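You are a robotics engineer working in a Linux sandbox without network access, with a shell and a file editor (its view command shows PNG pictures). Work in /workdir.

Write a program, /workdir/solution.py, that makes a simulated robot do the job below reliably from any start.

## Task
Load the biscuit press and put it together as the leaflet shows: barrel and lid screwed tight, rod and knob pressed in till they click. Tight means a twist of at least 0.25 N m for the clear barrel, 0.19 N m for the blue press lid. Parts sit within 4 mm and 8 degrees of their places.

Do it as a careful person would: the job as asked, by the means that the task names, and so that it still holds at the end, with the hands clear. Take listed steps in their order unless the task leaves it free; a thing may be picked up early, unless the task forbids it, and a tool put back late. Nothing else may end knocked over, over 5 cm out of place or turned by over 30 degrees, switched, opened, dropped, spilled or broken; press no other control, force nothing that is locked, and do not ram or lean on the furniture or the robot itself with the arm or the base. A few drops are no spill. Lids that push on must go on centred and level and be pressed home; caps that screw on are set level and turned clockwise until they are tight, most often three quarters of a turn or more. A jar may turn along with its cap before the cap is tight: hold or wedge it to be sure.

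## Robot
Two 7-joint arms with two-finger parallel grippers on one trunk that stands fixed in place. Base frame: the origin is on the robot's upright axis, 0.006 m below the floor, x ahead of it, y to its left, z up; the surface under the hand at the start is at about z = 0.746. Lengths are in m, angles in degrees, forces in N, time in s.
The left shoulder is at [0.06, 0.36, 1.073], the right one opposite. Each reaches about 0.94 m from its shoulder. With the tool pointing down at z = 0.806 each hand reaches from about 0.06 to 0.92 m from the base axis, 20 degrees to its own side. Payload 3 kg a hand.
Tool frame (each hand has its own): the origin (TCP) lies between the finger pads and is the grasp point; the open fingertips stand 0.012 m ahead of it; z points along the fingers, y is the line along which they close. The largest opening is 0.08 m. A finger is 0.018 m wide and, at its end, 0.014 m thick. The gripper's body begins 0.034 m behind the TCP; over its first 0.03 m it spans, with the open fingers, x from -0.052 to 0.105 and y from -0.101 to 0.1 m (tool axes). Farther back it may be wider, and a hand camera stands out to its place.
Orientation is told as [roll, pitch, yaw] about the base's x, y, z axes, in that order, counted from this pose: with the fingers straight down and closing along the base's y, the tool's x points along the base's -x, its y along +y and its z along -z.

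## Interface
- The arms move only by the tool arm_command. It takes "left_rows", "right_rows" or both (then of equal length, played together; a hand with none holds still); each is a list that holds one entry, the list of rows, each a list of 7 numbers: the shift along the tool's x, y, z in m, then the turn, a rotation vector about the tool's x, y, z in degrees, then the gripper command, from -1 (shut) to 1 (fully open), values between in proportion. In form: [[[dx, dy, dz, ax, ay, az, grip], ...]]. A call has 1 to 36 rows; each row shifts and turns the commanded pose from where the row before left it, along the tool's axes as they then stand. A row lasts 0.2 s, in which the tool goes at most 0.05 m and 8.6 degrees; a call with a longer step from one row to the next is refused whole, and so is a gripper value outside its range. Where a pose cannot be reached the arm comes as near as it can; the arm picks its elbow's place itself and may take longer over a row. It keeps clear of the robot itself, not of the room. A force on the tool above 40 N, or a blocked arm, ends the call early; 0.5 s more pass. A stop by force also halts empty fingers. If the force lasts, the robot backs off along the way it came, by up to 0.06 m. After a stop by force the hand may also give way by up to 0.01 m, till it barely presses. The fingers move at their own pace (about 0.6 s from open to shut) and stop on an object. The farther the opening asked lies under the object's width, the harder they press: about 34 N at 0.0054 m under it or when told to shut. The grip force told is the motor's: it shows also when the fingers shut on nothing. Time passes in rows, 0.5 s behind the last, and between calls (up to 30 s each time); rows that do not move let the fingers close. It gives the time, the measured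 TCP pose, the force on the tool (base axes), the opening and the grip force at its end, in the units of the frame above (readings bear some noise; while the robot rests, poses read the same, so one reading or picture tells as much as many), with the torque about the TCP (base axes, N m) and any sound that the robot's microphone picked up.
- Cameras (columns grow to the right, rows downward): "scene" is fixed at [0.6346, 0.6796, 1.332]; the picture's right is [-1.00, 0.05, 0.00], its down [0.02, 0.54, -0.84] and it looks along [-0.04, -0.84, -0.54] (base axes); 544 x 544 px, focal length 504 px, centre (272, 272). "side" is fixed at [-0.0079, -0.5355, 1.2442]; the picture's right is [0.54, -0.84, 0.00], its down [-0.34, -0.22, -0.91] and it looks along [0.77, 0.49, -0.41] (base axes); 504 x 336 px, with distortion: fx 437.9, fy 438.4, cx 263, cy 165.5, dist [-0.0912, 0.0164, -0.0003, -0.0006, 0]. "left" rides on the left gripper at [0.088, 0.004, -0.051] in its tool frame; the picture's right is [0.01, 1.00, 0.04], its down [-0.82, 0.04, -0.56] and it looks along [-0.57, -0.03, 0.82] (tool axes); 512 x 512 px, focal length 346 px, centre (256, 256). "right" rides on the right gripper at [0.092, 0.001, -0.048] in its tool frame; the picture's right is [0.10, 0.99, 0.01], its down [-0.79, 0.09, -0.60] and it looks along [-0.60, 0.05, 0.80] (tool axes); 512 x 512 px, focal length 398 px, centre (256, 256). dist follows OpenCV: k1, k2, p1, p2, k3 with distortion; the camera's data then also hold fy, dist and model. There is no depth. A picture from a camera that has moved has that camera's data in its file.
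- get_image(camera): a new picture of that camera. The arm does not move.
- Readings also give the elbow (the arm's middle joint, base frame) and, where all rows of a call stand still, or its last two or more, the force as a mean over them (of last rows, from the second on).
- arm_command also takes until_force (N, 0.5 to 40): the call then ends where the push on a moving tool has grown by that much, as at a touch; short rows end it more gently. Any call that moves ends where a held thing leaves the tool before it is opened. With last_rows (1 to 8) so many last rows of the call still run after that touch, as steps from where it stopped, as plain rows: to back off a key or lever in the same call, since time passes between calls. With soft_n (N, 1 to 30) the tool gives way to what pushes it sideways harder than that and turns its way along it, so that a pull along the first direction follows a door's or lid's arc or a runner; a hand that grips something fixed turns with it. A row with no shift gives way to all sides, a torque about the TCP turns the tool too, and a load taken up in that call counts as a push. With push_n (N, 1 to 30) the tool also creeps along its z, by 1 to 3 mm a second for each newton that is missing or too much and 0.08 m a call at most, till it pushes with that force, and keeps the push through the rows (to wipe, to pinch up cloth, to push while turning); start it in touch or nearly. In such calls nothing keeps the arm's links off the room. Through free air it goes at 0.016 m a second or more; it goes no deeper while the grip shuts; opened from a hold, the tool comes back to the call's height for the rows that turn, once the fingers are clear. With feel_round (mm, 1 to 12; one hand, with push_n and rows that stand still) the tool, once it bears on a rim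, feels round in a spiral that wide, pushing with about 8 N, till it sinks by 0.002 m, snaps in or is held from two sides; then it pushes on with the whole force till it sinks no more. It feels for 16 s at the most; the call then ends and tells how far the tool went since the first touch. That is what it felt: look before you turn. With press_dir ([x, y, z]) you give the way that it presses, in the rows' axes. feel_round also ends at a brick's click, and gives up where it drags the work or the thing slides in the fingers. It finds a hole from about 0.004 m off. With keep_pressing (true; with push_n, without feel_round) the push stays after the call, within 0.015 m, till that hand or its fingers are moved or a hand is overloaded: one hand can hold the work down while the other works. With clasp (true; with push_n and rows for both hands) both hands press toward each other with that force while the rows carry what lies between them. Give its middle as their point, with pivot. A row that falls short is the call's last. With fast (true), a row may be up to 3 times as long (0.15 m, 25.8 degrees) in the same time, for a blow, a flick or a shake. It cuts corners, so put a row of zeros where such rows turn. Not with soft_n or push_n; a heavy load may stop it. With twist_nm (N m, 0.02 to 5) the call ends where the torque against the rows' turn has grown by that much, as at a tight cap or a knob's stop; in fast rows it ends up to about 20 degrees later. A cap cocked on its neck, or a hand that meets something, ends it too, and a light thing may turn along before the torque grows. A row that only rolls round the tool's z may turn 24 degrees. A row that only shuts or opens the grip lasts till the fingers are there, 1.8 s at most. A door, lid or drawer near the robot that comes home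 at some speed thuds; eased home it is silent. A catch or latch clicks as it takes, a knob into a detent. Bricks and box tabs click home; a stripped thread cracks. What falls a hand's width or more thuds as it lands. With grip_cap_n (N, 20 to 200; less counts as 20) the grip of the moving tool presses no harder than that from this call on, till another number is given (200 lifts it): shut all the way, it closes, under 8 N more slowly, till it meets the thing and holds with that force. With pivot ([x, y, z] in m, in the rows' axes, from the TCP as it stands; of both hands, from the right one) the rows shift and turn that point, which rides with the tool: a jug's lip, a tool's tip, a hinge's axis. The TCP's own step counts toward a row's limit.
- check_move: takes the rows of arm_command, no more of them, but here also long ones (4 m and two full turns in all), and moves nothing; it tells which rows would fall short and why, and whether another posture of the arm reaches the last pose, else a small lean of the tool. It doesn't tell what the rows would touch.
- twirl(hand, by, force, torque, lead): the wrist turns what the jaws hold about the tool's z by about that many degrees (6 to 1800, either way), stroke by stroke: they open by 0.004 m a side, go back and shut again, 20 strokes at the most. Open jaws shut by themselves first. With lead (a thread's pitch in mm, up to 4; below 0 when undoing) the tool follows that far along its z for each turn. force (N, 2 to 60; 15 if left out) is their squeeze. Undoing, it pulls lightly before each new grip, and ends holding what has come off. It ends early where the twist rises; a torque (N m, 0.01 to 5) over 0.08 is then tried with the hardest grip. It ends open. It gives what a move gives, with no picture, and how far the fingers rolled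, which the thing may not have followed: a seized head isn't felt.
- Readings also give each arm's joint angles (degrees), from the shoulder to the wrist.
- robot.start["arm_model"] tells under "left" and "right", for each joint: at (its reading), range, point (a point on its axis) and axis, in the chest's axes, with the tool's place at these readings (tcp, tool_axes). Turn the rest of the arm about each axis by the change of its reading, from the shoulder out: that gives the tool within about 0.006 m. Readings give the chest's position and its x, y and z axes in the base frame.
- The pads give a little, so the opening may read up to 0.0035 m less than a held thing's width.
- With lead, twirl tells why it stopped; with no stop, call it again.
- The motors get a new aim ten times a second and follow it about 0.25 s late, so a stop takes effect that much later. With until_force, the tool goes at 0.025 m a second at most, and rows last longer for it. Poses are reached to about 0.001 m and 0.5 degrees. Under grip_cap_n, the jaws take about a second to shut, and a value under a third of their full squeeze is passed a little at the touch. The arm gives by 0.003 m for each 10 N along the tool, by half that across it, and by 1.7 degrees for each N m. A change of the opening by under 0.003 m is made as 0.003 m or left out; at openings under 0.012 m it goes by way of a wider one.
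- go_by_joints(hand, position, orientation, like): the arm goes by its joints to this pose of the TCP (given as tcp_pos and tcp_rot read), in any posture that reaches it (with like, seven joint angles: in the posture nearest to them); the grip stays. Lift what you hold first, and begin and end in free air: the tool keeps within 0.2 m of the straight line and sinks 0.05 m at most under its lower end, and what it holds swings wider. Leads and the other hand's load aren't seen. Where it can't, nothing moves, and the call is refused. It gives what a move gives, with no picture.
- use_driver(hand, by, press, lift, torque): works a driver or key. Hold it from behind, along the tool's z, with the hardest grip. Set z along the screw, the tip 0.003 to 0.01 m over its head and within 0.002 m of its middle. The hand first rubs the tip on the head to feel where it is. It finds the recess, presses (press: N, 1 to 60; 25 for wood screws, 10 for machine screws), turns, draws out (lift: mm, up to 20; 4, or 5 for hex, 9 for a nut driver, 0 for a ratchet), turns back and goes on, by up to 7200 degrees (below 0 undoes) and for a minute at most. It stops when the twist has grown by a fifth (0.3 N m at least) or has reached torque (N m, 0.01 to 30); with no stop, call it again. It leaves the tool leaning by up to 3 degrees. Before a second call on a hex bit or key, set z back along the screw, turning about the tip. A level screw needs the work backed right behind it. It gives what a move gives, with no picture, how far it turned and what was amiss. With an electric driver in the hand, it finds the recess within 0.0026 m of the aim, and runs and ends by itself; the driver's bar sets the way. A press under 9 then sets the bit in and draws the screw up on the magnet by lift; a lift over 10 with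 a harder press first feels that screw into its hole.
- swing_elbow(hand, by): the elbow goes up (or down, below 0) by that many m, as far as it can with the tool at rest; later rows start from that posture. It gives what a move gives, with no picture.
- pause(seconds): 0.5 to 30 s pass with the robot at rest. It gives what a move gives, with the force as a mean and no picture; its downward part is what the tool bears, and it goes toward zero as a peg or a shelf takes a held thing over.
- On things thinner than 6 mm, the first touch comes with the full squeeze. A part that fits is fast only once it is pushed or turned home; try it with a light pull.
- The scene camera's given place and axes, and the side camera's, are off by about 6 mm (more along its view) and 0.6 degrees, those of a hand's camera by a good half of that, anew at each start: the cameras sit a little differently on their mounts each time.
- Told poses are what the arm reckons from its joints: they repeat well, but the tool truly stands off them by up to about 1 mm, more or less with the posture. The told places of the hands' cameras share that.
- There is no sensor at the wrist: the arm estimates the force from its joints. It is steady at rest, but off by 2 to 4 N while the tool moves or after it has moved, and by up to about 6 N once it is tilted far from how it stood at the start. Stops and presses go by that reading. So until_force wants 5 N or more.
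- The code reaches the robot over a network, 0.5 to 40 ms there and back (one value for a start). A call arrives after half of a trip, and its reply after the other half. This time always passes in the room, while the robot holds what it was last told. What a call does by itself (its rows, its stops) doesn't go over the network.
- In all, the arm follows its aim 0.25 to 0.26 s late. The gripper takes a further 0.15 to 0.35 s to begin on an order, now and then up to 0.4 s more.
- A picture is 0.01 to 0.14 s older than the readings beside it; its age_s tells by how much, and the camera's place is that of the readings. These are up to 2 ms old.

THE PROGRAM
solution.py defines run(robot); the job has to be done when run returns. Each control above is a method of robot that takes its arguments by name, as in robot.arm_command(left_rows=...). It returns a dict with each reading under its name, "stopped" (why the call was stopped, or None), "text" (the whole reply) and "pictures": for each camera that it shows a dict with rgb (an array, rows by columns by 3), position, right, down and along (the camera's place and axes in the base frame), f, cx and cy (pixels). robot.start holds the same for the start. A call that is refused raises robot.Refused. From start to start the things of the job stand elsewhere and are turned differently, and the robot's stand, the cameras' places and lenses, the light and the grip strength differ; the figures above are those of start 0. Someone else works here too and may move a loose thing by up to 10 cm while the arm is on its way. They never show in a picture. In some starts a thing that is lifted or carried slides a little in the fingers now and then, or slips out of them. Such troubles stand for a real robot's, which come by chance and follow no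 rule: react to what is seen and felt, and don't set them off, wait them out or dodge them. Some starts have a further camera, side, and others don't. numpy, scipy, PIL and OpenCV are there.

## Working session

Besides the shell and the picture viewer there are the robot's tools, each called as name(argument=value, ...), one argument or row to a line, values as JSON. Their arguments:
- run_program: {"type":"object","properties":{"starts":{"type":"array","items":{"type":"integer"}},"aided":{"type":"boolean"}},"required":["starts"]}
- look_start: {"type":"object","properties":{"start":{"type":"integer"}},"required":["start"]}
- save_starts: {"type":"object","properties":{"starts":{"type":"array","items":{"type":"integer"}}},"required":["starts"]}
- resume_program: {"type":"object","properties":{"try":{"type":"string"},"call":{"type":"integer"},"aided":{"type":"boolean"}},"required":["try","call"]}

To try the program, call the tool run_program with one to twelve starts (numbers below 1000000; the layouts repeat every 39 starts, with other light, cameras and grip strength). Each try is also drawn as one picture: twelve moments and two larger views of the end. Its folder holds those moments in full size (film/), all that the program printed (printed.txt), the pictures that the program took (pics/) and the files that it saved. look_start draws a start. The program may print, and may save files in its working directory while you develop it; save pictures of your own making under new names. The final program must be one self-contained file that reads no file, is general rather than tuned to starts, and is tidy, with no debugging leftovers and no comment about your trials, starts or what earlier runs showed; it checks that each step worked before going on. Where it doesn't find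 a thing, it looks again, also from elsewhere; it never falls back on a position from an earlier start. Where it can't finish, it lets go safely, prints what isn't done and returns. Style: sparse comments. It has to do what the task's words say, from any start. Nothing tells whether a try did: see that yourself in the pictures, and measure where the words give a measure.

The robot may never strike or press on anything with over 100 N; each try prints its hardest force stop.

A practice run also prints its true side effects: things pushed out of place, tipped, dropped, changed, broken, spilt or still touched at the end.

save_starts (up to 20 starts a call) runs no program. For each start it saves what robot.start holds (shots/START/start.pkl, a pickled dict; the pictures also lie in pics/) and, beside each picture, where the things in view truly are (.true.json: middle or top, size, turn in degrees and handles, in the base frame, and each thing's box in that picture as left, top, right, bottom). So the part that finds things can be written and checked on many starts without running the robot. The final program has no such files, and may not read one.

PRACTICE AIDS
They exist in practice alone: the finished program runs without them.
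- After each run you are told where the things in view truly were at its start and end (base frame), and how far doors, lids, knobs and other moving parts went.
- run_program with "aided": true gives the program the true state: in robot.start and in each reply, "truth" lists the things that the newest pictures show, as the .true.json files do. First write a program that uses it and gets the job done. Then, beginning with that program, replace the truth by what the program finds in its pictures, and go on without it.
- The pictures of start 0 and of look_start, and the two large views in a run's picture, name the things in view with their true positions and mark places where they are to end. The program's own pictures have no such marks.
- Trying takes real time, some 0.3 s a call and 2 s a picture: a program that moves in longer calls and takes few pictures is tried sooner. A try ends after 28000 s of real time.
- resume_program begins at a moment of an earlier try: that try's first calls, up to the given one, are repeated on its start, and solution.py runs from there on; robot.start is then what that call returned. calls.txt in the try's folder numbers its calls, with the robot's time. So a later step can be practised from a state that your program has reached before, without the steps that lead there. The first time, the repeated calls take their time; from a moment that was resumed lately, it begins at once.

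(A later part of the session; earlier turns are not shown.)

```bash
cd /workdir && cat dev/parts.py dev/view.py dev/find.py
```

```text
# Colour classes: ranges of log(red / green), log(blue / green) and log(brightness / the picture's median).
GREY = (-0.2, 0.2), (-0.25, 0.2), (-0.9, 1.5)
CLEAR = (-0.15, 0.18), (-0.22, 0.15), (-0.6, 0.7)
WHITE = (-0.16, 0.18), (-0.28, 0.15), (-0.15, 1.5)
BLACK = (-0.2, 0.2), (-0.22, 0.2), (-2.5, -0.05)
GOLD = (-0.08, 0.55), (-2.2, -0.25), (-1.4, 1.5)
TAN = (0, 0.45), (-1.3, -0.25), (-0.7, 1.2)
RED = (0.45, 2.2), (-1.2, 0.35), (-1.8, 0.8)
BLUE = (-1.2, -0.08), (0.15, 1), (-1.4, 1)
MIRROR = (-0.2, 0.45), (-0.7, 0.2), (-1, 1.5)

# Nominal shapes in mm, as tubes (inner radius, outer radius, bottom, top); one common scale is measured.
SHAPES = {
    "foot": dict(tubes=[(24.3, 28.65, 12.5, 25), (20, 28.65, 0, 12.5)], colour=GREY),
    "disc": dict(tubes=[(0, 23.45, 0, 2.8)], colour=GOLD, stand=31),
    "barrel": dict(tubes=[(21, 23, 0, 100), (0, 23.8, 0.5, 9), (0, 23.8, 91, 99.5)], colour=CLEAR),
    "dough": dict(tubes=[(0, 19.3, 0, 79.5)], colour=TAN),
    "piston": dict(tubes=[(0, 20.1, 0, 10), (6.3, 10.4, 10, 28)], colour=WHITE),
    "rod": dict(tubes=[(0, 5.9, 0, 65.5), (0, 3.75, 65.5, 92)], colour=MIRROR, stand=4),
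    "lid": dict(tubes=[(6.5, 27.8, 0, 25.8)], colour=BLUE),
    "collar": dict(tubes=[(6.5, 11.65, 0, 17.8)], colour=RED),
    "handle": dict(tubes=[(4.5, 10.7, 0, 15.8)], colour=BLACK, bar=(41.7, 8, 7)),
    "knob": dict(tubes=[(0, 11.65, 0, 18.7)], colour=BLUE),
}


class Part:
    """A part of the press. Its pose is that of its middle, with z along its axis."""

    scale = 1.0

    def __init__(self, name, tubes, colour, stand=0, bar=None):
        self.name, self.colour, self.stand, self.bar = name, colour, stand, bar
        self.tubes = np.array(tubes, float)
        self.tubes[:, 2:] -= self.tubes[:, 3].max() / 2
        self.reversible = name in ("disc", "barrel", "dough", "collar", "handle")
        self.pose = None

    @property
    def centre(self):
        return self.pose[:3, 3].copy()

    @property
    def length(self):
        return mm(2 * self.tubes[:, 3].max())

    @property
    def radius(self):
        return mm(self.tubes[:, 1].max())

    @property
    def lying(self):
        return abs(self.pose[2, 2]) < 0.7

    @property
    def directed(self):
        """Whether it matters how the part is turned on the table."""
        return self.lying or bool(self.bar)

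    def faces(self):
        """For each face that the part can rest on, the usual one first, the ways it may be turned."""
        yaws = [turn(Z * yaw) for yaw in range(0, 180 if self.reversible else 360, 10)]
        upright, lying = yaws if self.bar else yaws[:1], [yaw @ turn(X * 90) for yaw in yaws]
        faces = [lying, upright] if self.name == "barrel" else [upright, lying]
        return faces + [[turn(X * 180)]] * (not self.reversible)

    def holds(self, local, margin):
        """Which points (nominal mm, in the part's frame) lie in the part grown by the margin."""
        spread, height = np.hypot(local[..., 0], local[..., 1]), local[..., 2]
        inside = (np.abs(local) < np.add(self.bar, margin)).all(-1) if self.bar else False
        for inner, outer, bottom, top in self.tubes + np.array([-1, 1, -1, 1]) * margin:
            inside = inside | (spread > inner) & (spread < outer) & (height > bottom) & (height < top)
        return inside

    def gaps(self, points, pose):
        """How far the points lie outside the part's bounds."""
        x, y, z = np.abs(apply(np.linalg.inv(pose), points)).T
        spread = np.hypot((x - mm(self.bar[0] - 7)).clip(0) if self.bar else x, y)
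        return np.hypot((spread - self.radius).clip(0), (z - self.length / 2).clip(0))

    def hides(self, points, eye, pose, margin=-0.25):
        local, eye = (apply(np.linalg.inv(pose), p) / mm(1) for p in (points, eye))
        steps = np.linspace(0.8, 10, 40)[:, None, None] ** 2
        return self.holds(local + unit(eye - local) * steps, margin).any(0)

    def outline(self, pose, eye, spacing):
        """Points and directions of the edges that show from the eye."""
        toward = apply(np.linalg.inv(pose), eye) / mm(1)
        points, tangents = [], []

        def line(a, b):
            count = max(2, int(np.linalg.norm(b - a) / spacing))
            points.append(np.linspace(a, b, 2 * count + 1)[1::2])
            tangents.append(np.tile(unit(b - a), (count, 1)))

        for inner, outer, bottom, top in self.tubes:
            for radius in filter(None, (inner, outer)):
                spokes = circle(np.linspace(0, 360, max(12, int(6.3 * radius / spacing)), endpoint=False))
                points += [radius * spokes + Z * bottom, radius * spokes + Z * top]
                tangents += [np.cross(Z, spokes)] * 2
            spread = np.hypot(*toward[:2])
            for radius in (outer, inner * (self.colour is CLEAR)):
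                if 0 < radius < spread:
                    for side in circle(heading(toward) + np.degrees(np.arccos(radius / spread)) * np.array([-1, 1])):
                        line(radius * side + Z * bottom, radius * side + Z * top)
        if self.bar:
            box = corners(np.negative(self.bar), self.bar)
            for a, b in itertools.combinations(box, 2):
                if (a != b).sum() == 1:
                    line(a, b)
        points, tangents = apply(pose, mm(np.concatenate(points))), np.concatenate(tangents) @ pose[:3, :3].T
        shown = np.linalg.norm(np.cross(tangents, unit(eye - points)), axis=1) > 0.3
        if self.colour is not CLEAR:
            shown &= ~self.hides(points, eye, pose)
        return points[shown], tangents[shown]

    def surface(self, pose=None):
        """Points spread over the outside."""
        points = [corners(np.negative(self.bar), self.bar) * [share, 1, 1] for share in np.linspace(0.3, 1, 5) if self.bar]
        for _, outer, bottom, top in self.tubes:
            rim = outer * circle(np.linspace(0, 360, int(outer) + 4, endpoint=False))
            points += [rim + Z * height for height in np.linspace(bottom, top, int((top - bottom) / 9) + 2)]
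        return apply(self.pose if pose is None else pose, mm(np.concatenate(points)))

    def patch(self, pose):
        """Points that show the part's colour."""
        inner, outer, bottom, top = self.tubes[0]
        if self.bar or abs(pose[2, 2]) < 0.7:
            return apply(pose, mm(np.linspace(-0.7, 0.7, 12)[:, None] * (X * self.bar[0] if self.bar else Z * -bottom)))
        height = (top + bottom) / 2 + np.sign(pose[2, 2]) * max(0, (top - bottom) / 2 - 3)
        return apply(pose, mm(circle(np.arange(0, 360, 30)) * max(0.7 * outer, (inner + outer) / 2) + Z * height))


def mm(nominal):
    return nominal * Part.scale / 1000


def circle(angles):
    angles = np.radians(angles)
    return np.stack([np.cos(angles), np.sin(angles), 0 * angles], -1)


def corners(low, high):
    return np.stack(np.meshgrid(*np.transpose([low, high])), -1).reshape(-1, 3)


def finger_boxes(width):
    """Opposite corners of the pads and of the fingers above them, in the tool frame."""
    boxes = np.array([[[-9, 0, -5], [9, 14, 12]], [[-10.5, 2, -34], [10.5, 25, -5]]]) / 1000 + Y * width / 2
    return np.sort(np.concatenate([boxes, boxes * [1, -1, 1]]), axis=1)


def sample(image, pixels):
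    flat = np.zeros((pixels.size // 512 + 1, 256, 2), np.float32)
    flat.reshape(-1)[:pixels.size] = pixels.reshape(-1)
    values = cv2.remap(image, flat, None, cv2.INTER_LINEAR).reshape(-1, *image.shape[2:])
    return values[:pixels.size // 2].reshape(pixels.shape[:-1] + image.shape[2:])


def vertex(before, at, after):
    """Where between three samples their parabola is lowest."""
    return np.clip((before - after) / (2 * (before + after - 2 * at) + 1e-6), -0.5, 0.5)


class View:
    """One picture of a hand camera. The error of its mount (shift and turn, tool axes) is shared with its other pictures."""

    def __init__(self, picture, tool, width, error):
        self.tool, self.width, self.error = tool, width, error
        self.told = shift(picture["position"])
        self.told[:3, :3] = np.transpose([picture["right"], picture["down"], picture["along"]])
        self.focal, self.centre = picture["f"], np.array([picture["cx"], picture["cy"]]) - 0.5
        self.image = np.asarray(picture["rgb"], np.float32)
        self.mount(error)
        self.free = np.zeros(self.image.shape[:2], np.float32)
        self.free[3:-3, 3:-3] = 1
        for low, high in finger_boxes(width):
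            self.blank(apply(tool, corners(low - 0.003, high + 0.003)))

    def mount(self, error):
        self.position = self.told[:3, 3] + self.tool[:3, :3] @ error[:3]
        self.axes = (turn(self.tool[:3, :3] @ error[3:]) @ self.told)[:3, :3].T

    def displace(self, vector):
        self.told = shift(vector) @ self.told
        self.mount(self.error)

    def project(self, points):
        local = (points - self.position) @ self.axes.T
        return self.focal * local[..., :2] / np.maximum(local[..., 2:], 0.005) + self.centre

    def rays(self, pixels):
        return (pixels - self.centre) / self.focal @ self.axes[:2] + self.axes[2]

    def normals(self, points, tangents):
        along = unit(self.project(points + tangents * 1e-4) - self.project(points))
        return along[:, ::-1] * [1, -1]

    def blank(self, points):
        cv2.fillConvexPoly(self.free, cv2.convexHull(self.project(points).astype(np.int32)), 0)

    def sees(self, points):
        return sample(self.free, self.project(points)) > 0.99

    def hues(self):
        smooth = cv2.GaussianBlur(self.image, (0, 0), 1) + 8
        light = smooth.mean(2)
        return np.log(np.dstack([smooth[..., 0] / smooth[..., 1], smooth[..., 2] / smooth[..., 1], light / np.median(light[::4, ::4])]))

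    def likeness(self, colour, pixels):
        low, high = np.transpose(colour).astype(np.float32)
        hues = sample(self.hues, pixels)
        from_above = self.axes[2, 2] < -0.55  # the sides of things lie in shade
        beyond = np.maximum(low - hues, hues - high).clip(0) @ np.float32([12, 8, 3 * from_above])
        return (1 - beyond).clip(0)

    def shows_table(self, points):
        """Which of the points fall on pixels of the table's colour."""
        middle = square(20, 0.0075) * [1, 3, 1] + [0.6, 0, TABLE]
        middle = middle[self.sees(middle)]
        if not len(middle):
            return np.zeros(len(points), bool)
        table = np.median(sample(self.hues, self.project(middle)), 0)
        return (np.abs(sample(self.hues, self.project(points)) - table) < [0.08, 0.1, 0.6]).all(1)

    def grain(self):
        """The doubled angle of the edges' normals, as vectors whose length saturates with contrast."""
        smooth = cv2.GaussianBlur(np.sqrt(self.image + 8), (0, 0), 1)
        du, dv = cv2.Sobel(smooth, -1, 1, 0, scale=1 / 8), cv2.Sobel(smooth, -1, 0, 1, scale=1 / 8)
        uu, vv, uv = (cv2.GaussianBlur(product.mean(2), (0, 0), 0.8) for product in (du * du, dv * dv, du * dv))
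        return np.dstack([uu - vv, 2 * uv]) / (uu + vv + 0.1 ** 2)[..., None]


def stereo(view, others):
    """Sweeps level planes through pictures taken side by side; gives the table's height and the points above it."""
    def detail(one):
        light = np.sqrt(one.image + 8)
        return cv2.GaussianBlur(light, (0, 0), 0.9) - cv2.GaussianBlur(light, (0, 0), 5)

    def height(index):
        return view.position[2] - 1 / (0.7 + 0.06 * index)

    def landing(pixels, level):
        rays = view.rays(pixels)
        return view.position + rays * ((level - view.position[2]) / rays[:, 2])[:, None]

    frame = np.float32([[128, 64], [384, 64], [384, 256], [128, 256]])
    levels = height(np.arange(135))
    own, details = detail(view), [detail(other) for other in others]
    costs = []
    for level in levels:
        cost, valid = 0, view.free
        for other, image in zip(others, details):
            warp = cv2.getPerspectiveTransform(np.float32(other.project(landing(frame, level))), frame), own.shape[1::-1]
            cost = cost + cv2.absdiff(cv2.warpPerspective(image, *warp), own)
            valid = valid * cv2.warpPerspective(other.free, *warp, flags=cv2.INTER_NEAREST)
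        costs.append(cv2.blur(cv2.transform(cost, np.ones((1, 3))) + 1000 * (1 - valid), (7, 7))[::2, ::2].copy())
    costs = np.array(costs)

    near = np.flatnonzero(np.abs(levels - TABLE) < 0.045)
    judged = costs[near].max(0) < 15
    votes = np.log(costs[near][:, judged] + 0.01).mean(1)
    top = 1 + votes[1:-1].argmin()
    table = height(near[top] + vertex(*votes[top - 1:top + 2]))

    best = 1 + costs[1:-1].argmin(0)
    around = np.take_along_axis(costs, best + np.arange(-1, 2)[:, None, None], 0)
    rival = np.where(np.abs(np.arange(len(levels), dtype=np.int16)[:, None, None] - np.int16(best)) > 3, costs, 99).min(0)
    sure = judged & (around[1] < 0.7 * rival) & (around[1] < 0.65 * costs[levels < table + 0.005].min(0))
    rows, columns = np.nonzero(cv2.filterSpeckles(np.int16(best * sure), 0, 14, 1)[0])
    level = height(best + vertex(*around))[rows, columns]
    return table, landing(2.0 * np.stack([columns, rows], 1), level)


Fit = collections.namedtuple("Fit", "motion growth mount score")


def edges(part, pose, view, spacing, cover):
    points, tangents = part.outline(pose, view.position, spacing)
    shown = np.ones(len(points), bool)
    for other in cover:
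        if other is not part and other.colour is not CLEAR:
            shown &= ~other.hides(points, view.position, other.pose)
    return points[shown], view.normals(points[shown], tangents[shown])


def match(part, pose, view, offsets, cover=(), spacing=5):
    """How well the picture shows the part at each offset from the pose, and how much of it is in sight there."""
    points, normals = edges(part, pose, view, spacing, cover)
    if len(points) < 6:
        return np.zeros((2, len(offsets)))
    moves = np.float32(view.project(pose[:3, 3] + offsets) - view.project(pose[:3, 3]))[:, None]
    pixels = moves + np.float32(view.project(points))
    u, v = np.float32(normals.T)
    free = sample(view.free, pixels)
    grain = sample(view.grain, pixels)
    score = (free * (grain[..., 0] * (u * u - v * v) + grain[..., 1] * 2 * u * v)).sum(1) / (free.sum(1) + 2)
    pixels = moves + np.float32(view.project(part.patch(pose)))
    tint = np.maximum(view.likeness(part.colour, pixels), 0.5 - sample(view.free, pixels)).mean(1)
    return score.clip(0) * np.minimum(1, tint / 0.6), np.clip(2 * free.mean(1) - 0.6, 0, 1)


def square(count, step):
    line = np.arange(-count, count + 1) * step
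    return np.stack(np.meshgrid(line, line, [0]), -1).reshape(-1, 3)


def search(part, views, rests, cells, cover=()):
    """Scores and poses, best first, of the part in any of its resting poses near any of the cells."""
    middle = rests[0][:3, 3]
    seen = np.array([view.sees(cells + middle) for view in views])
    alike = np.array([np.max([view.likeness(part.colour, view.project(cells + point))
                              for point in (part.patch(rests[0])[::3] if len(rests) == 1 else [middle])], 0) for view in views])
    likely = (seen * alike).sum(0) > 0.6 * seen.sum(0)
    offsets = square(8, 0.0025)
    found = []
    for tile in np.unique(np.round(cells[likely] / 0.035), axis=0) * 0.035:
        near = sorted((view for view in views if view.sees(tile + middle + offsets[::36]).mean() > 0.3),
                      key=lambda view: np.linalg.norm(view.position - tile - middle))[:4]
        for rest in rests * bool(near):
            total, weight = 0, 0.5
            for view in near:
                score, sight = match(part, shift(tile) @ rest, view, offsets, cover)
                total += sight * (0.8 * cv2.dilate(score.reshape(17, 17), np.ones((3, 3))).ravel() + 0.2 * score)
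                weight += sight
                if (total / weight).max() < 0.14 and weight.min() > 1.4:
                    break
            found.append(((total / weight).max(), shift(tile + offsets[(total / weight).argmax()]) @ rest))
    return sorted(found, key=lambda item: -item[0])


def settle(part, views, poses, reach, heights, cover=()):
    """The pose that best matches all the views, up to reach sideways and by one of the heights from one of the poses."""
    offsets = (square(7, reach / 7) + np.multiply.outer(heights, Z)[:, None]).reshape(-1, 3)
    trust = 1 - 0.15 * np.tanh(np.linalg.norm(offsets, axis=1) / 0.008)
    found = []
    for rank, pose in enumerate(poses):
        scores = trust * 0.99 ** rank * sum(np.prod(match(part, pose, view, offsets, cover, 2.5), 0) for view in views)
        found.append((scores.max(), shift(offsets[scores.argmax()]) @ pose))
    return max(found, key=lambda item: item[0])[1]


def nearest_edges(view, pixels, normals, reach):
    """How far along each normal the picture's edge lies, and how clear it is."""
    steps = np.arange(-reach - 2, reach + 2.1, 0.5)
    across = pixels[:, None] + steps[:, None] * normals[:, None]
    along = normals[:, None, ::-1] * [1, -1]
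    profile = sum(sample(view.image, across + along * side) for side in (-2, -1, 0, 1, 2)) / 5
    slope = np.linalg.norm(ndimage.gaussian_filter1d(profile, 1.3, axis=1, order=1, mode="nearest"), axis=2)
    before, at, after = slope[:, :-2], slope[:, 1:-1], slope[:, 2:]
    clarity = at ** 2 / (at ** 2 + 3 ** 2 + 0.1 * at.max(1, keepdims=True) ** 2) * (at >= before) * (at > after)
    clarity *= (sample(view.free, across[:, 1:-1]) > 0.99) & (sample(view.free, pixels[:, None]) > 0.99)
    pick = np.arange(len(pixels)), (clarity * np.exp(-(steps[1:-1] / reach) ** 2)).argmax(1)
    distance = steps[1:-1][pick[1]] + 0.5 * vertex(-before[pick], -at[pick], -after[pick])
    return distance, clarity[pick]


def fit(group, views, freedom, slack=(0, 0), axes=np.eye(3), cover=(), roam=0.006):
    """Draws a rigid group of parts onto the edges in the views.

    freedom is the expected spread of its shift and turn in the given axes and of its scale, slack that of the mounts.
    Returns the motion of the group, its change of scale, the change of the last view's mount, and how well it all matches."""
    mounts = [id(view.error) for view in views]
    slots = [slice(7 + 6 * mounts.index(mount), 13 + 6 * mounts.index(mount)) for mount in mounts]
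    spread = np.concatenate([freedom, *[np.repeat(slack, 3)] * len(views)])
    centre = group[-1].centre
    state = np.zeros(len(spread))

    def update():
        for view, slot in zip(views, slots):
            view.mount(view.error + state[slot])
        motion = shift(axes @ state[:3]) @ turn(axes @ state[3:6], centre)
        grow = shift(centre) @ np.diag([*[1 + state[6]] * 3, 1]) @ shift(-centre)
        return motion, [(part, motion @ grow @ part.pose) for part in group]

    motion, posed = update()
    for reach in [0, 5] * bool(roam) + [3, 2, 2]:
        rows, gaps, weights = [], [], []
        for view, slot in zip(views, slots):
            if not reach:
                step = 1.3 * np.linalg.norm(view.position - centre) / view.focal
                offsets = square(int(roam / step) + 1, step) @ view.axes
                jump = offsets[sum(np.prod(match(*item, view, offsets, cover), 0) for item in posed).argmax()]
            for part, pose in posed:
                points, normals = edges(part, pose, view, 1.5, cover)
                pixels = view.project(points)
                if reach:
                    gap, clarity = nearest_edges(view, pixels, normals, reach)
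                else:
                    gap, clarity = (normals * (view.project(points + jump) - pixels)).sum(1), view.sees(points)
                sight, lever = points - view.position, points - centre
                rate = view.focal * normals @ view.axes[:2] - np.outer((normals * (pixels - view.centre)).sum(1), view.axes[2])
                rate /= np.maximum(sight @ view.axes[2], 0.005)[:, None]
                row = np.zeros((len(points), len(state)))
                row[:, :7] = np.column_stack([rate @ axes, np.radians(np.cross(lever, rate)) @ axes, (lever * rate).sum(1)])
                row[:, slot] = -np.hstack([rate @ view.tool[:3, :3], np.radians(np.cross(sight, rate)) @ view.tool[:3, :3]])
                rows.append(row * spread)
                gaps.append(gap + row @ state)
                weights.append(clarity)
        rows, gaps, weights = map(np.concatenate, (rows, gaps, weights))
        solution = state / np.maximum(spread, 1e-9)
        for width in np.geomspace(reach, 0.5, 7) if reach else (100, 30, 10):
            trust = rows.T * weights / (1 + ((gaps - rows @ solution) / width) ** 2) ** 2
            solution = np.linalg.solve(trust @ rows + (2 if reach else 100) * np.eye(len(state)), trust @ gaps)
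        state = solution * spread
        motion, posed = update()
    score, sight = np.hstack([match(*item, view, np.zeros((1, 3)), cover) for view in views for item in posed])
    for view in views:
        view.mount(view.error)
    return Fit(motion, state[6], state[slots[-1]], score @ sight / (sight.sum() + 0.1))
```

```bash
cd /workdir && cat dev/scene.py dev/plan.py
```

```text
def distance(points, to):
    return cKDTree(to).query(points)[0] if len(to) else np.full(len(points), 9.0)


def confirmed(clouds, distinct):
    """The points, thinned out, that show in two scans or lie on a wide surface of a colour distinct from the table's."""
    cloud = np.concatenate(clouds)
    cloud = cloud[(cloud[:, 0] > 0.2) & (cloud[:, 0] < 1.2) & (np.abs(cloud[:, 1]) < 0.85) & (cloud[:, 2] > 0.0075)]
    size = np.where(cloud[:, 2:] > 0.11, 0.01, 0.005)
    cloud = np.unique(np.round(cloud / size) * size, axis=0)
    distinct = np.unique(np.round(distinct / 0.01) * 0.01, axis=0)
    witnesses = sum(distance(cloud, own) < 0.005 + 0.03 * cloud[:, 2] for own in clouds)
    return cloud[(witnesses > 1) | (cKDTree(distinct).query_ball_point(cloud, 0.025, return_length=True) > 16)]


def without_specks(cloud):
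    cells = tuple(np.round(cloud[:, :2] / 0.005 + [0, 175]).astype(int).T)
    ground = np.zeros((250, 350), bool)
    ground[cells] = True
    ground = ndimage.binary_opening(ndimage.binary_closing(ground, np.ones((2, 2))), np.ones((4, 4)))
    return cloud[ndimage.binary_dilation(ground)[cells] | (cloud[:, 2] > 0.11)]


class Scene:
    """What is known of the table and of the things on it."""

    CELLS = np.stack(np.meshgrid(np.arange(0.2, 1, 0.008), np.arange(-0.72, 0.72, 0.008), [0]), -1).reshape(-1, 3)
    PLAINEST_FIRST = "lid dough disc piston knob collar foot handle rod barrel".split()

    def __init__(self):
        self.parts = {name: Part(name, **shape) for name, shape in SHAPES.items()}
        self.press = []
        self.table = None
        self.clutter = self.bare = np.zeros((0, 3))  # heights count from the table
        self.mistakes = collections.defaultdict(list)

    @property
    def level(self):
        return self.table or TABLE

    def set_table(self, level):
        self.table = level
        for part in self.placed():
            if part not in self.press:
                part.pose[2, 3] = self.resting(part, part.pose)[2, 3]

    def placed(self):
        return [part for part in self.parts.values() if part.pose is not None]

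    def resting(self, part, pose):
        return shift(Z * (self.table + mm(part.stand) - part.surface(pose)[:, 2].min())) @ pose

    def obstacles(self, skip=()):
        points = self.clutter + Z * self.level
        for part in skip:
            if part.stand:  # the block that it stands on is flat, whatever the scan's noise says
                points = points[(np.linalg.norm(points[:, :2] - part.centre[:2], axis=1) > 0.075) | (points[:, 2] > self.table + 0.045)]
        return np.concatenate([points, *[part.surface() for part in self.placed() if part not in skip]])

    def read(self, stations):
        """Takes in a survey: triples of pictures, the middle one first."""
        views = [station[0] for station in stations]
        scans = [stereo(station[0], station[1:]) for station in stations]
        first = self.table is None
        if first:
            self.table = np.median([level for level, _ in scans])
        clouds = [view.position + (points - view.position) * (view.position[2] - self.table) / (view.position[2] - level)
                  - Z * self.table for view, (level, points) in zip(views, scans)]
        distinct = [cloud[~view.shows_table(cloud + Z * self.table)] for view, cloud in zip(views, clouds)]
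        self.clutter = confirmed(clouds, np.concatenate(distinct))
        cells = self.CELLS + Z * self.table
        self.bare = sum(view.sees(cells) * (view.shows_table(cells) - 0.3) for view in views) > 0
        gauges = []
        for name in self.PLAINEST_FIRST:
            part = self.parts[name]
            if part not in self.press:
                self.spot(part, views)
            if part.pose is None:
                continue
            near = [view for view in views if view.sees(part.centre)]
            if part not in self.press and near:
                result = fit([part], near, [0.01, 0.01, 0.006 * first, 0, 0, 8 * part.directed, 0.05 * first], (0.002, 0.25))
                part.pose = result.motion @ part.pose
                if first and name in self.PLAINEST_FIRST[:4]:
                    gauges.append([Part.scale * (1 + result.growth),
                                   part.centre[2] - (1 + result.growth) * (part.length / 2 + mm(part.stand))])
                    Part.scale, self.table = np.median(gauges, 0)
                self.set_table(self.table)
            self.discount(part)
        self.clutter = without_specks(self.clutter)

    def discount(self, part):
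        """Takes the points that belong to the part out of the clutter."""
        shell = part.surface() - Z * self.table
        shell = np.concatenate([shell, (shell + shell.mean(0)) / 2])
        heights, top = self.clutter[:, 2], shell[:, 2].max()
        own = (distance(self.clutter[:, :2], shell[:, :2]) < 0.012 + 0.15 * np.minimum(heights, top)) & (heights < 1.3 * top + 0.02)
        own &= heights > 0.032 * bool(part.stand)
        self.clutter = self.clutter[~own]

    def spot(self, part, views):
        """Searches the table for a loose part: first as it usually rests, then on any face."""
        hint = self.parts["disc"] if part.name == "rod" and part.pose is None else part
        taken = np.concatenate([np.zeros((0, 3)), *[other.surface() for other in self.placed() if other is not part]])
        flat, heights = self.CELLS[:, :2], self.clutter[:, 2]

        def ranked(face):
            rests = [self.resting(part, rest) for rest in face]
            where = distance(flat, taken[:, :2]) > 0.008
            if len(rests) > 1:
                top = part.surface(rests[0])[:, 2].max() - self.table
                fitting = (heights > 0.8 * top - 0.008) & (heights < top + 0.02)
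                where &= distance(flat, self.clutter[fitting, :2]) < max(part.length / 2, 0.035)
                where &= distance(flat, self.clutter[heights > 0.14, :2]) > 0.06
            for score, pose in search(part, views, rests, self.CELLS[where]):
                score *= 0.6 ** sum(np.linalg.norm(pose[:2, 3] - wrong[:2]) < 0.012 for wrong in self.mistakes[part])
                if hint.pose is not None:
                    apart = np.linalg.norm(pose[:2, 3] - hint.centre[:2])
                    score *= 0.85 ** (apart > 0.12) if hint is part else 0.5 ** (abs(apart - mm(73)) > 0.02)
                yield score, part.stand, pose

        usual, *others = part.faces()
        found = list(ranked(usual))
        score, part.stand, pose = max(found, key=lambda item: item[0], default=(0, part.stand, None))
        part.pose = pose if score > 0.15 else None
        self.found = found

    def free_spots(self, wish, skip=()):
        """Bare places on the table, the best first: roomy, near the wished place, and away from anything tall."""
        things = self.obstacles(skip) - Z * self.table
        flat = self.CELLS[:, :2]
        room = distance(flat, np.concatenate([things[things[:, 2] > 0.008, :2], flat[~self.bare]]))
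        cost = (np.linalg.norm(flat - wish, axis=1) + 4 * (0.07 - room).clip(0)
                + 2 * (0.13 - distance(flat, things[things[:, 2] > 0.04, :2])).clip(0)
                + 2 * (0.22 - distance(flat, things[things[:, 2] > 0.11, :2])).clip(0)
                + 4 * (0.17 - distance(flat, [part.centre[:2] for part in self.press if part not in skip])).clip(0))
        cost[room < 0.042] = np.inf
        while np.isfinite(cost.min()):
            best = self.CELLS[cost.argmin()]
            yield best
            cost[np.linalg.norm(self.CELLS - best, axis=1) < 0.04] = np.inf


# Opposite corners of boxes round the hand (tool frame) and round its camera (from the lens).
BODY = np.array([[[-21, -104, -100], [21, 104, -34]], [[-53, -16, -80], [0, 16, -43]], [[0, -12, -102], [90, 12, -62]],
                 [[-25, -100, -145], [25, 100, -100]], [[-50, -50, -290], [50, 50, -97]]]) / 1000
CAMERA = np.array([[[-15, -17, -35], [5, 17, 6]], [[5, -17, -35], [22, 17, -4]]]) / 1000
AMPLE = 0.025


def body_boxes(arm):
    return np.concatenate([BODY, CAMERA + arm.eye])


def hand_points(arm):
    grids = [np.meshgrid(*[np.linspace(a, b, int((b - a) / 0.02) + 2) for a, b in zip(low, high)])
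             for low, high in np.concatenate([finger_boxes(arm.width), body_boxes(arm)])]
    return apply(arm.pose, np.concatenate([np.stack(grid, -1).reshape(-1, 3) for grid in grids]))


def lowest(boxes, tool):
    return (boxes * tool[2, :3]).min(1).sum(1).min() + tool[2, 3]


class Planner:
    """Picks poses and paths that the arms reach and that keep them off the things on the table."""

    def __init__(self, scene):
        self.scene = scene

    def room(self, arm, tools, width, skip=(), alone=False, stretch=0.0006):
        """The clearance at each tool pose, up to AMPLE; negative where it collides or is out of reach, and the postures."""
        tools = np.reshape(tools, (-1, 4, 4))
        joints, miss = arm.chain.solve(tools)
        points = np.concatenate([self.scene.obstacles([*skip, *arm.load]), hand_points(arm.other)[:0 if alone else None]])
        boxes = np.concatenate([finger_boxes(width), body_boxes(arm)])
        spare = np.where(np.arange(len(boxes)) < 4, 0.0015, 0.005)
        middles, halves = boxes.mean(1), np.diff(boxes, axis=1)[:, 0] / 2
        links = arm.chain.forward(joints)[1]
        forearm = np.linspace(links[:, 5], links[:, 3], 8)
        result = cKDTree(points).query(forearm, distance_upper_bound=0.1)[0].min(0) - 0.07
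        result = np.where(miss < stretch, np.minimum(result, AMPLE), -1)
        for part, grip in arm.load.items():
            result = np.minimum(result, (part.surface(grip) @ tools[:, 2, :3].T).min(0) + tools[:, 2, 3] - self.scene.level + 0.004)
        for i in np.flatnonzero(result > 0):
            local = (points - tools[i, :3, 3]) @ tools[i, :3, :3]
            local = local[(np.abs(local - [0.03, 0, -0.1]) < [0.115, 0.13, 0.22]).all(1)]
            gaps = np.linalg.norm((np.abs(local[:, None] - middles) - halves).clip(0), axis=2) - spare
            result[i] = min(gaps.min(initial=result[i]), lowest(body_boxes(arm), tools[i]) - self.scene.level - 0.004,
                            *[part.gaps(local, grip).min(initial=1) for part, grip in arm.load.items()])
        return result, joints

    def rank(self, options, width, skip=(), alone=False):
        """The feasible options (cost, arm, poses), best first, weighing cost against clearance and against turning the hand."""
        ranked = []
        for arm in {option[1] for option in options}:
            own = [option for option in options if option[1] is arm]
            rooms, joints = self.room(arm, [poses for _, _, poses in own], width, skip, alone)
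            strains = (np.abs(joints[:, 4:] - [0, 90, -45]) - [45, 80, 125]).clip(0) @ [0.3, 0.6, 0.5]
            for (cost, _, poses), room, strain in zip(own, rooms.reshape(len(own), -1).min(1), strains.reshape(len(own), -1).max(1)):
                if room > 0:
                    turning = np.linalg.norm(between(arm.pose, poses[0])[1])
                    crossing = max(0, -arm.sign * poses[0][1, 3])
                    ranked.append((cost + strain + 0.3 / (room + 0.003) + 0.03 * turning + 100 * crossing, arm, poses))
        if not ranked:
            raise Cramped("there is no room for the hand")
        return [option[1:] for option in sorted(ranked, key=lambda option: option[0])]

    def go(self, options, width, skip=(), alone=False):
        """Travels to the first pose of the best option that there is a way to; empty fingers take that width."""
        for arm, poses in self.rank(options, width, skip, alone)[:12]:
            with contextlib.suppress(Cramped):
                self.travel(arm, poses[0], None if arm.load else width)
                return arm, poses
        raise Cramped("there is no free way for the hand")

    def route(self, arm, goal, height, straight, inward):
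        """A path by way of that height, maybe drawing in first. The hand turns as its joints would, so it never winds up."""
        start = arm.pose
        ends = [raised(pose, max(0, height - pose[2, 3])) for pose in (start, goal)]
        outward = [(pose[:3, 3] - arm.chain.points[1]) * [1, 1, 0] for pose in ends]
        drawn = [shift(-unit(way) * np.clip(np.linalg.norm(way) - 0.55, 0, inward)) @ pose for way, pose in zip(outward, ends)]
        joints, miss = arm.chain.solve(drawn + ends)
        reached = np.where((miss < 0.002)[:, None, None], drawn + ends, arm.chain.forward(joints)[0])
        count = 7 if np.linalg.norm(between(start, goal)[1]) > 15 else 2
        stops = arm.chain.forward(np.linspace(*joints[:2], count))[0]
        stops[[0, -1]] = reached[:2]
        if straight:
            stops[:, :3, 3] = np.linspace(stops[0, :3, 3], stops[-1, :3, 3], count)
        first = [reached[2], reached[2]] if height > start[2, 3] else []
        last = [reached[3], reached[3]] if height > goal[2, 3] else []
        stops = stops if inward else stops[1:-1]
        return subdivide(start, [*first, *stops, *last, goal], 0.02 if arm.load else 0.04, 8.4)

    def travel(self, arm, goal, opening=None):
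        """Moves through free air, as low as is safe."""
        if opening is not None:
            arm.opening = min(opening, OPEN)
        width = max(arm.width, arm.opening)
        best = (-1, None)
        top = max(arm.pose[2, 3], goal[2, 3])
        for straight, inward, extra in itertools.product((True, False), (0, 0.15), (-1, 0, 0.04, 0.09, 0.15, 0.22, 0.3)):
            path = self.route(arm, goal, top + extra, straight, inward)
            rooms = self.room(arm, [arm.pose, *subdivide(arm.pose, path, 0.014, 8.5)], width, stretch=0.008)[0]
            wanted = min(0.024 if arm.load else 0.015, 0.8 * rooms[0], 0.8 * rooms[-1])
            first = np.argmax(rooms > 0)
            best = max(best, (rooms[min(first, 3):].min(), path), key=lambda item: item[0])
            if best[0] >= max(wanted, 1e-6 if rooms[0] > 0 else 0.005):
                break
        if best[0] <= 0:
            raise Cramped("there is no free way for the hand")
        arm.aim = arm.pose
        if not arm.follow(best[1]):
            raise Trouble(f"the {arm.side} arm stopped on its way")

    def station(self, arm, x, y, lean):
        """The tool pose that puts the camera high over a place on the arm's side, leaning ahead."""
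        tool = tool_pose((0, 0, 0), 0, arm.pitch - lean)
        return shift([x, y * arm.sign, TABLE + 0.425] - tool[:3, :3] @ arm.eye) @ tool

    def watch(self, arm, point, bearing):
        """Puts the camera where it sees the point from the side, from about that bearing."""
        things = self.scene.obstacles([*self.scene.press, *arm.other.load])
        options = []
        for swing, reach, slope in itertools.product(range(-24, 25, 12), (0.21, 0.24, 0.28, 0.33), (12, 19, 27)):
            eye = point + reach * (circle(bearing + swing) + Z * np.tan(np.radians(slope)))
            tool = tool_pose((0, 0, 0), bearing + swing + 180, slope + arm.pitch - 85)
            hidden = distance(np.linspace(point, eye, 20)[6:], things).min() < 0.025
            options.append((abs(swing) + 300 * reach + slope + 60 * hidden, arm, [shift(eye - tool[:3, :3] @ arm.eye) @ tool]))
        self.go(options, OPEN)

    def park(self, arm):
        goal = self.station(arm, 0.36, 0.43, 12)
        if np.linalg.norm(between(arm.pose, goal)[0]) > 0.03:
            self.travel(arm, goal)
```

```bash
cd /workdir && sed -n 1,290p dev/task.py
```

```text
# In nominal mm: the width at which a part is gripped; how far below its top the pads' middle goes when it stands and
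# when it lies; the part that it enters or goes over; the part that bears it, and how far its bottom ends above that
# one's; and how much higher it stands before it is screwed or pressed home.
Fitting = collections.namedtuple("Fitting", "width depth depth_lying mate base seat proud")
FITTINGS = {
    "foot": Fitting(57.5, 10, 9, None, None, 0, 0),
    "disc": Fitting(46.5, 2, 1.5, "foot", "foot", 12, 0),
    "barrel": Fitting(47, 13, 18, "foot", "foot", 15, 6),
    "dough": Fitting(38.5, 14, 32, "barrel", "foot", 15, 0),
    "piston": Fitting(20, 1.5, 3, "barrel", "foot", 95, 0),
    "rod": Fitting(8, 15, 42, "piston", "piston", 12, 1.3),
    "lid": Fitting(56.5, 8, 9, "rod", "foot", 105, 6.5),
    "collar": Fitting(23, 0.5, 5, "rod", "foot", 131, 0),
    "handle": Fitting(22, 4, 5, "rod", "rod", 66, 0),
    "knob": Fitting(23, 4, 5, "rod", "rod", 83, 1),
}
TILTS = 0, 10, -10, 20, -20, 30, -28, 40
SIDEWAYS = 90, 80, 100, 70, 110, 60, 120
YAWS = range(-180, 180, 15)
LID_TILT = 43
PITCH = 0.003
TIGHT = 0.55


def top_of(part):
    if part.pose[2, 2] > 0.9:
        return apply(part.pose, Z * part.length / 2)
    return part.centre + Z * (part.surface()[:, 2].max() - part.centre[2])


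def pads_at(point, yaw, tilt):
    return backed(tool_pose(point, yaw, tilt), 0.0035)


class Job:
    def __init__(self, robot):
        Part.scale = 1.0
        self.rig = Rig(robot)
        self.arms = self.rig.arms
        self.scene = Scene()
        self.plan = Planner(self.scene)
        self.parts, self.press = self.scene.parts, self.scene.press

    # Looking

    def survey(self, aside=0.0):
        stations = []
        for arm in self.arms:
            self.plan.park(arm.other)
            for x, y, lean in ((0.45, 0.36, 52), (0.6, 0.38, 22), (0.6, 0.13, 22), (0.45, 0.1, 52), (0.38, 0.13, 12), (0.38, 0.38, 12)):
                tool = self.plan.station(arm, x + aside, y + aside, lean)
                views = []
                with contextlib.suppress(Cramped):
                    for step in (-X, 0 * X, Y * arm.sign):
                        self.plan.travel(arm, shift(step * 0.045) @ tool, OPEN)
                        views.append(arm.view())
                    stations.append((views[1], views[0], views[2]))
        self.plan.park(arm)
        self.scene.read(stations)

    def view(self, arm):
        view = arm.view()
        for low, high in finger_boxes(arm.other.width):
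            box = apply(arm.other.pose, corners(low - 0.001, high + 0.001))
            if ((box - view.position) @ view.axes[2]).min() > 0.02:
                view.blank(box)
        return view

    def circle_round(self, arm, part, tool, near=0.05):
        """Two pictures down the tool's axis, rolled against each other, so that the camera's errors cancel."""
        aimed = shift(top_of(part) - tool[:3, 3]) @ tool
        options = [(400 * extra + 0.5 * (90 - abs(roll)), arm,
                    [backed(aimed, near + extra) @ turn(Z * angle) for angle in np.linspace(roll, 0, 7)])
                   for extra in (0, 0.025, 0.055, 0.1, 0.16) for roll in (90, -90, 60, -60, 35, -35)]
        poses = self.plan.go(options, OPEN)[1]
        first = self.view(arm)
        if not arm.move(poses[-1], swing=15):
            raise Trouble(f"the {arm.side} arm stopped on its way")
        return [first, self.view(arm)]

    def locate(self, arm, part, tool):
        views = self.circle_round(arm, part, tool)
        result = fit([part], views, [0.01, 0.01, 0.0007, 0, 0, 5 * part.directed, 0.01], arm.mount_slack, roam=0.012)
        if result.score < 0.2:
            self.scene.mistakes[part].append(part.centre)
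            raise Trouble(f"the {part.name} is not where it was seen")
        part.pose = result.motion @ part.pose

    def fit_press(self, views, freedom, **options):
        marks = [part for part in self.press if part.name not in ("disc", "barrel", "dough")]
        result = fit(marks, views, freedom, cover=self.press, **options)
        if result.score < 0.2:
            raise Trouble("the press is not where it was")
        return result.motion

    def locate_press(self, arm, views):
        motion = self.fit_press(views, [0.01, 0.01, 0, 0, 0, 0, 0], slack=arm.mount_slack, roam=0.012)
        for part in self.press:
            part.pose = motion @ part.pose

    def side_view(self, watcher, view):
        """Shifts the view into line with the press, which takes out the error of the camera's place."""
        axes = turn(Z * heading(self.press[0].centre - view.position))[:3, :3]
        view.displace(-self.fit_press([view], [0, 0.002, 0.002, 0, 0, 0, 0], axes=axes, roam=0.003)[:3, 3])
        return view

    def side_views(self, watcher, point, bearings):
        views = []
        for bearing in bearings:
            self.plan.watch(watcher, point, bearing)
            views.append(self.view(watcher))
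        self.locate_press(watcher, views)
        return [self.side_view(watcher, view) for view in views]

    def sight(self, arm, mate, views):
        """Measures how the held part really stands to its mate; it may have slid or turned in the fingers."""
        (part, grip), = arm.load.items()
        mate.pose = self.refined(mate, views)[0]
        poses = [arm.pose @ turn(Y * pitch) @ grip for pitch in sorted(range(-24, 25, 4), key=abs)]
        part.pose = settle(part, views, poses, 0.005, np.arange(-0.026, 0.005, 0.001))
        result = fit([part], views, [0.002, 0.002, 0.002, 0.5, 2, 0.5, 0], axes=arm.pose[:3, :3], roam=0)
        if result.score < 0.2:
            raise Trouble(f"the {part.name} is not to be seen in the fingers")
        arm.load = {part: np.linalg.solve(arm.pose, result.motion @ part.pose)}

    def refined(self, part, views):
        """The pose of a part of the press within its play, and how well it matches there."""
        lean = 1.5 * (part.name == "rod")
        part.pose = settle(part, views, [part.pose], 0.0035, np.arange(-0.003, 0.0031, 0.0006), self.press)
        result = fit([part], views, [0.001, 0.001, 0.001, lean, lean, 10 * part.directed, 0], cover=self.press, roam=0)
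        return result.motion @ part.pose, result.score

    def calibrate(self, arm):
        """Fits the camera's mount and the parts' scale to pictures of the foot from all round."""
        foot = self.parts["foot"]
        self.plan.park(arm.other)
        views = (self.circle_round(arm, foot, tool_pose(foot.centre, 0), 0.15)
                 + self.circle_round(arm, foot, tool_pose(foot.centre, 30 * arm.sign))
                 + self.circle_round(arm, foot, tool_pose(foot.centre, -170 * arm.sign)))
        result = fit([foot], views, [0.01, 0.01, 0, 0, 0, 0, 0.01], arm.mount_slack, roam=0.012)
        if result.score < 0.2:
            raise Trouble("the foot is not where it was put")
        foot.pose = result.motion @ foot.pose
        Part.scale *= 1 + result.growth / 2
        arm.mount_error += result.mount
        arm.mount_slack = (0.0005, 0.05)

    def touch_table(self, spot):
        start = spot + Z * (self.scene.table + 0.03)
        options = [(0, arm, [tool_pose(start, yaw), tool_pose(start - Z * 0.018, yaw)]) for arm in self.arms for yaw in YAWS]
        arm, (tool, _) = self.plan.go(options, 0)
        missed = arm.lower(raised(tool, -0.035))
        level = arm.pose[2, 3] - 0.012
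        arm.trim(tool)
        if missed:
            raise Trouble("the table is not where it was seen")
        self.scene.set_table(level)

    # Taking and putting

    def grasps(self, part, tilts, skews):
        """Costs and tool poses for taking the part as it rests. Fingers that come askew turn the part as they shut."""
        fitting = FITTINGS[part.name]
        if part.lying:
            ends = [part.pose[:3, 2], -part.pose[:3, 2]][:1 + part.reversible]
            for end, tilt, roll, skew in itertools.product(ends, (45, 0, -15, -25, -30, -36), (0, 8, -8, 15, -15, 22, -22), skews):
                point = part.centre + end * (part.length / 2 - mm(fitting.depth_lying))
                tool = turn(end * roll, point) @ pads_at(point, heading(end) + skew + 180 * (tilt <= 0), tilt)
                yield 1.5 * abs(roll) + 2 * abs(skew) - 0.5 * abs(tilt), tool
        else:
            along = heading(part.pose[:3, 0])
            yaws = [(skew, along + skew + half) for skew in (*skews, 11, -11) for half in (0, 180)]
            for (skew, yaw), tilt in itertools.product(yaws if part.bar else [(0, yaw) for yaw in YAWS], tilts):
                yield abs(tilt - tilts[0]) + 2 * abs(skew), pads_at(top_of(part) - Z * mm(fitting.depth), yaw, tilt)

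    def choose_grasp(self, part, tilts, skews, arms, decide):
        floor = self.scene.table + mm(25.5 * bool(part.stand)) + 0.0015
        for margin in (0.016 + 0.0005 * max(skews), 0.007):
            opening = min(OPEN, mm(FITTINGS[part.name].width) + margin)
            options = []
            for cost, tool in self.grasps(part, tilts, skews):
                tips = lowest(finger_boxes(opening), tool)
                poses = [raised(tool, top_of(part)[2] + 0.012 - tips), raised(tool, max(0, floor - tips))]
                options += [(cost + 2000 * max(0, floor - tips), arm, poses) for arm in arms]
            with contextlib.suppress(Cramped):
                return decide(options, opening, [part])
        raise Cramped(f"there is no room to take the {part.name}")

    def pick(self, part, tilts, skews=(0,)):
        arm, (_, tool) = self.choose_grasp(part, tilts, skews, self.arms, self.plan.rank)[0]
        self.locate(arm, part, tool)
        arm, (above, tool) = self.choose_grasp(part, tilts, skews, [arm], self.plan.go)
        opening = arm.opening
        self.reach(arm, tool, above)
        if not self.grip(arm, part):
            arm.jaws(opening)
            arm.move(above)
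            raise Trouble(f"the fingers missed the {part.name}")
        if part.reversible and (tool[:3, 3] - part.centre) @ part.pose[:3, 2] < 0:
            part.pose = part.pose @ turn(X * 180)
        # The pads centre the part and line it up.
        grip = np.linalg.solve(arm.pose, part.pose)
        axis = grip[:3, 2]
        grip = turn(np.degrees(np.cross(axis, unit(axis * [1, 0, 1])))) @ grip
        arm.load = {part: shift(-Y * grip[1, 3]) @ grip}
        if not arm.nudge(Z * 0.03, step=0.01):
            raise Trouble(f"the {part.name} did not come up")
        return arm

    def reach(self, arm, goal, retreat):
        """Moves the open fingers round something, and backs out if they meet it."""
        for _ in range(2):
            if arm.trim(goal, step=0.005, until_force=7):
                return
        arm.move(retreat)
        raise Trouble("something is in the fingers' way")

    def grip(self, arm, part, width=None):
        width = mm(width or FITTINGS[part.name].width)
        if part.name != "dough":
            arm.jaws(0)
            return abs(arm.width - width) < 0.0045
        # The dough dents, so the fingers are driven to a width rather than shut.
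        arm.jaws(width + 0.003)
        for squeeze in (0.0035, 0.0067, 0.01):
            arm.jaws(width - squeeze)
            for _ in range(2):
                arm.follow([arm.aim] * 5)
            if arm.reading("finger_force") > 1.5:
                return True
        return False

    def release(self, arm, rise=0.03):
        arm.load = {}
        arm.jaws(arm.width + 0.014)
        arm.nudge(Z * rise, step=0.015)

    def set_down(self, arm, wish=None):
        """Puts the held part on a free spot: upright, or on its side if it is held by its lower end."""
        (part, grip), = arm.load.items()
        part.stand = 0
        rest = np.linalg.inv(grip)
        if rest[2, 2] > 0.2:
            rest = turn(unit(np.cross(Z, rest[:3, 2])) * 90) @ rest
        options = []
        for rank, spot in enumerate(itertools.islice(self.scene.free_spots(wish or (0.52, 0.22 * arm.sign), [part]), 5)):
            for yaw in YAWS:
                tool = self.scene.resting(part, shift(spot) @ turn(Z * yaw) @ rest @ grip) @ np.linalg.inv(grip)
                tool = raised(tool, max(0, self.scene.table + 0.005 - lowest(body_boxes(arm), tool)))
                options.append((10 * rank, arm, [raised(tool, 0.03), tool]))
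        tool = self.plan.go(options, arm.width + 0.014)[1][1]
        arm.lower(raised(tool, -0.002))
        part.pose = self.scene.resting(part, shift(part.centre - (tool @ grip)[:3, 3]) @ tool @ grip)
        self.release(arm, 0.04)

    def take(self, part):
        """Picks a part up the way its fitting needs, by way of a free spot if it lies wrong or is hard to get at."""
        for _ in range(5):
            self.withdraw()
            if part.pose is None:
                raise Trouble(f"the {part.name} is not to be seen")
            inverted = part.pose[2, 2] < -0.7 and not part.reversible
            if part.name == "rod" or not part.lying and not inverted:
                with contextlib.suppress(Cramped):
                    return self.pick(part, {"barrel": (0,), "lid": (LID_TILT,)}.get(part.name, TILTS))
            try:
                arm = self.pick(part, (47, 42) if inverted else TILTS)
            except Cramped:
                arm = self.pick(part, (*TILTS, 47), (0, 20, -20, 35, -35))
            self.set_down(arm)
        raise Trouble(f"the {part.name} cannot be taken")

    def summit(self):
        return max(top_of(part)[2] for part in self.press)

    def seat(self, part, loose=False):
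        """The height of the part's middle in the press."""
        fitting = FITTINGS[part.name]
        base = self.parts.get(fitting.base)
        bottom = base.centre[2] - base.length / 2 if base and base.name != "foot" else self.scene.table
        return bottom + mm(fitting.seat + loose * fitting.proud) + part.length / 2

    def add(self, name):
        part, mate = self.parts[name], self.parts[FITTINGS[name].mate]
        arm = self.take(part)
        watcher = arm.other

        def entry(yaw):
            """The tool pose that holds the part upright, just touching the top of the press."""
            tool = np.linalg.inv(arm.load[part])
```

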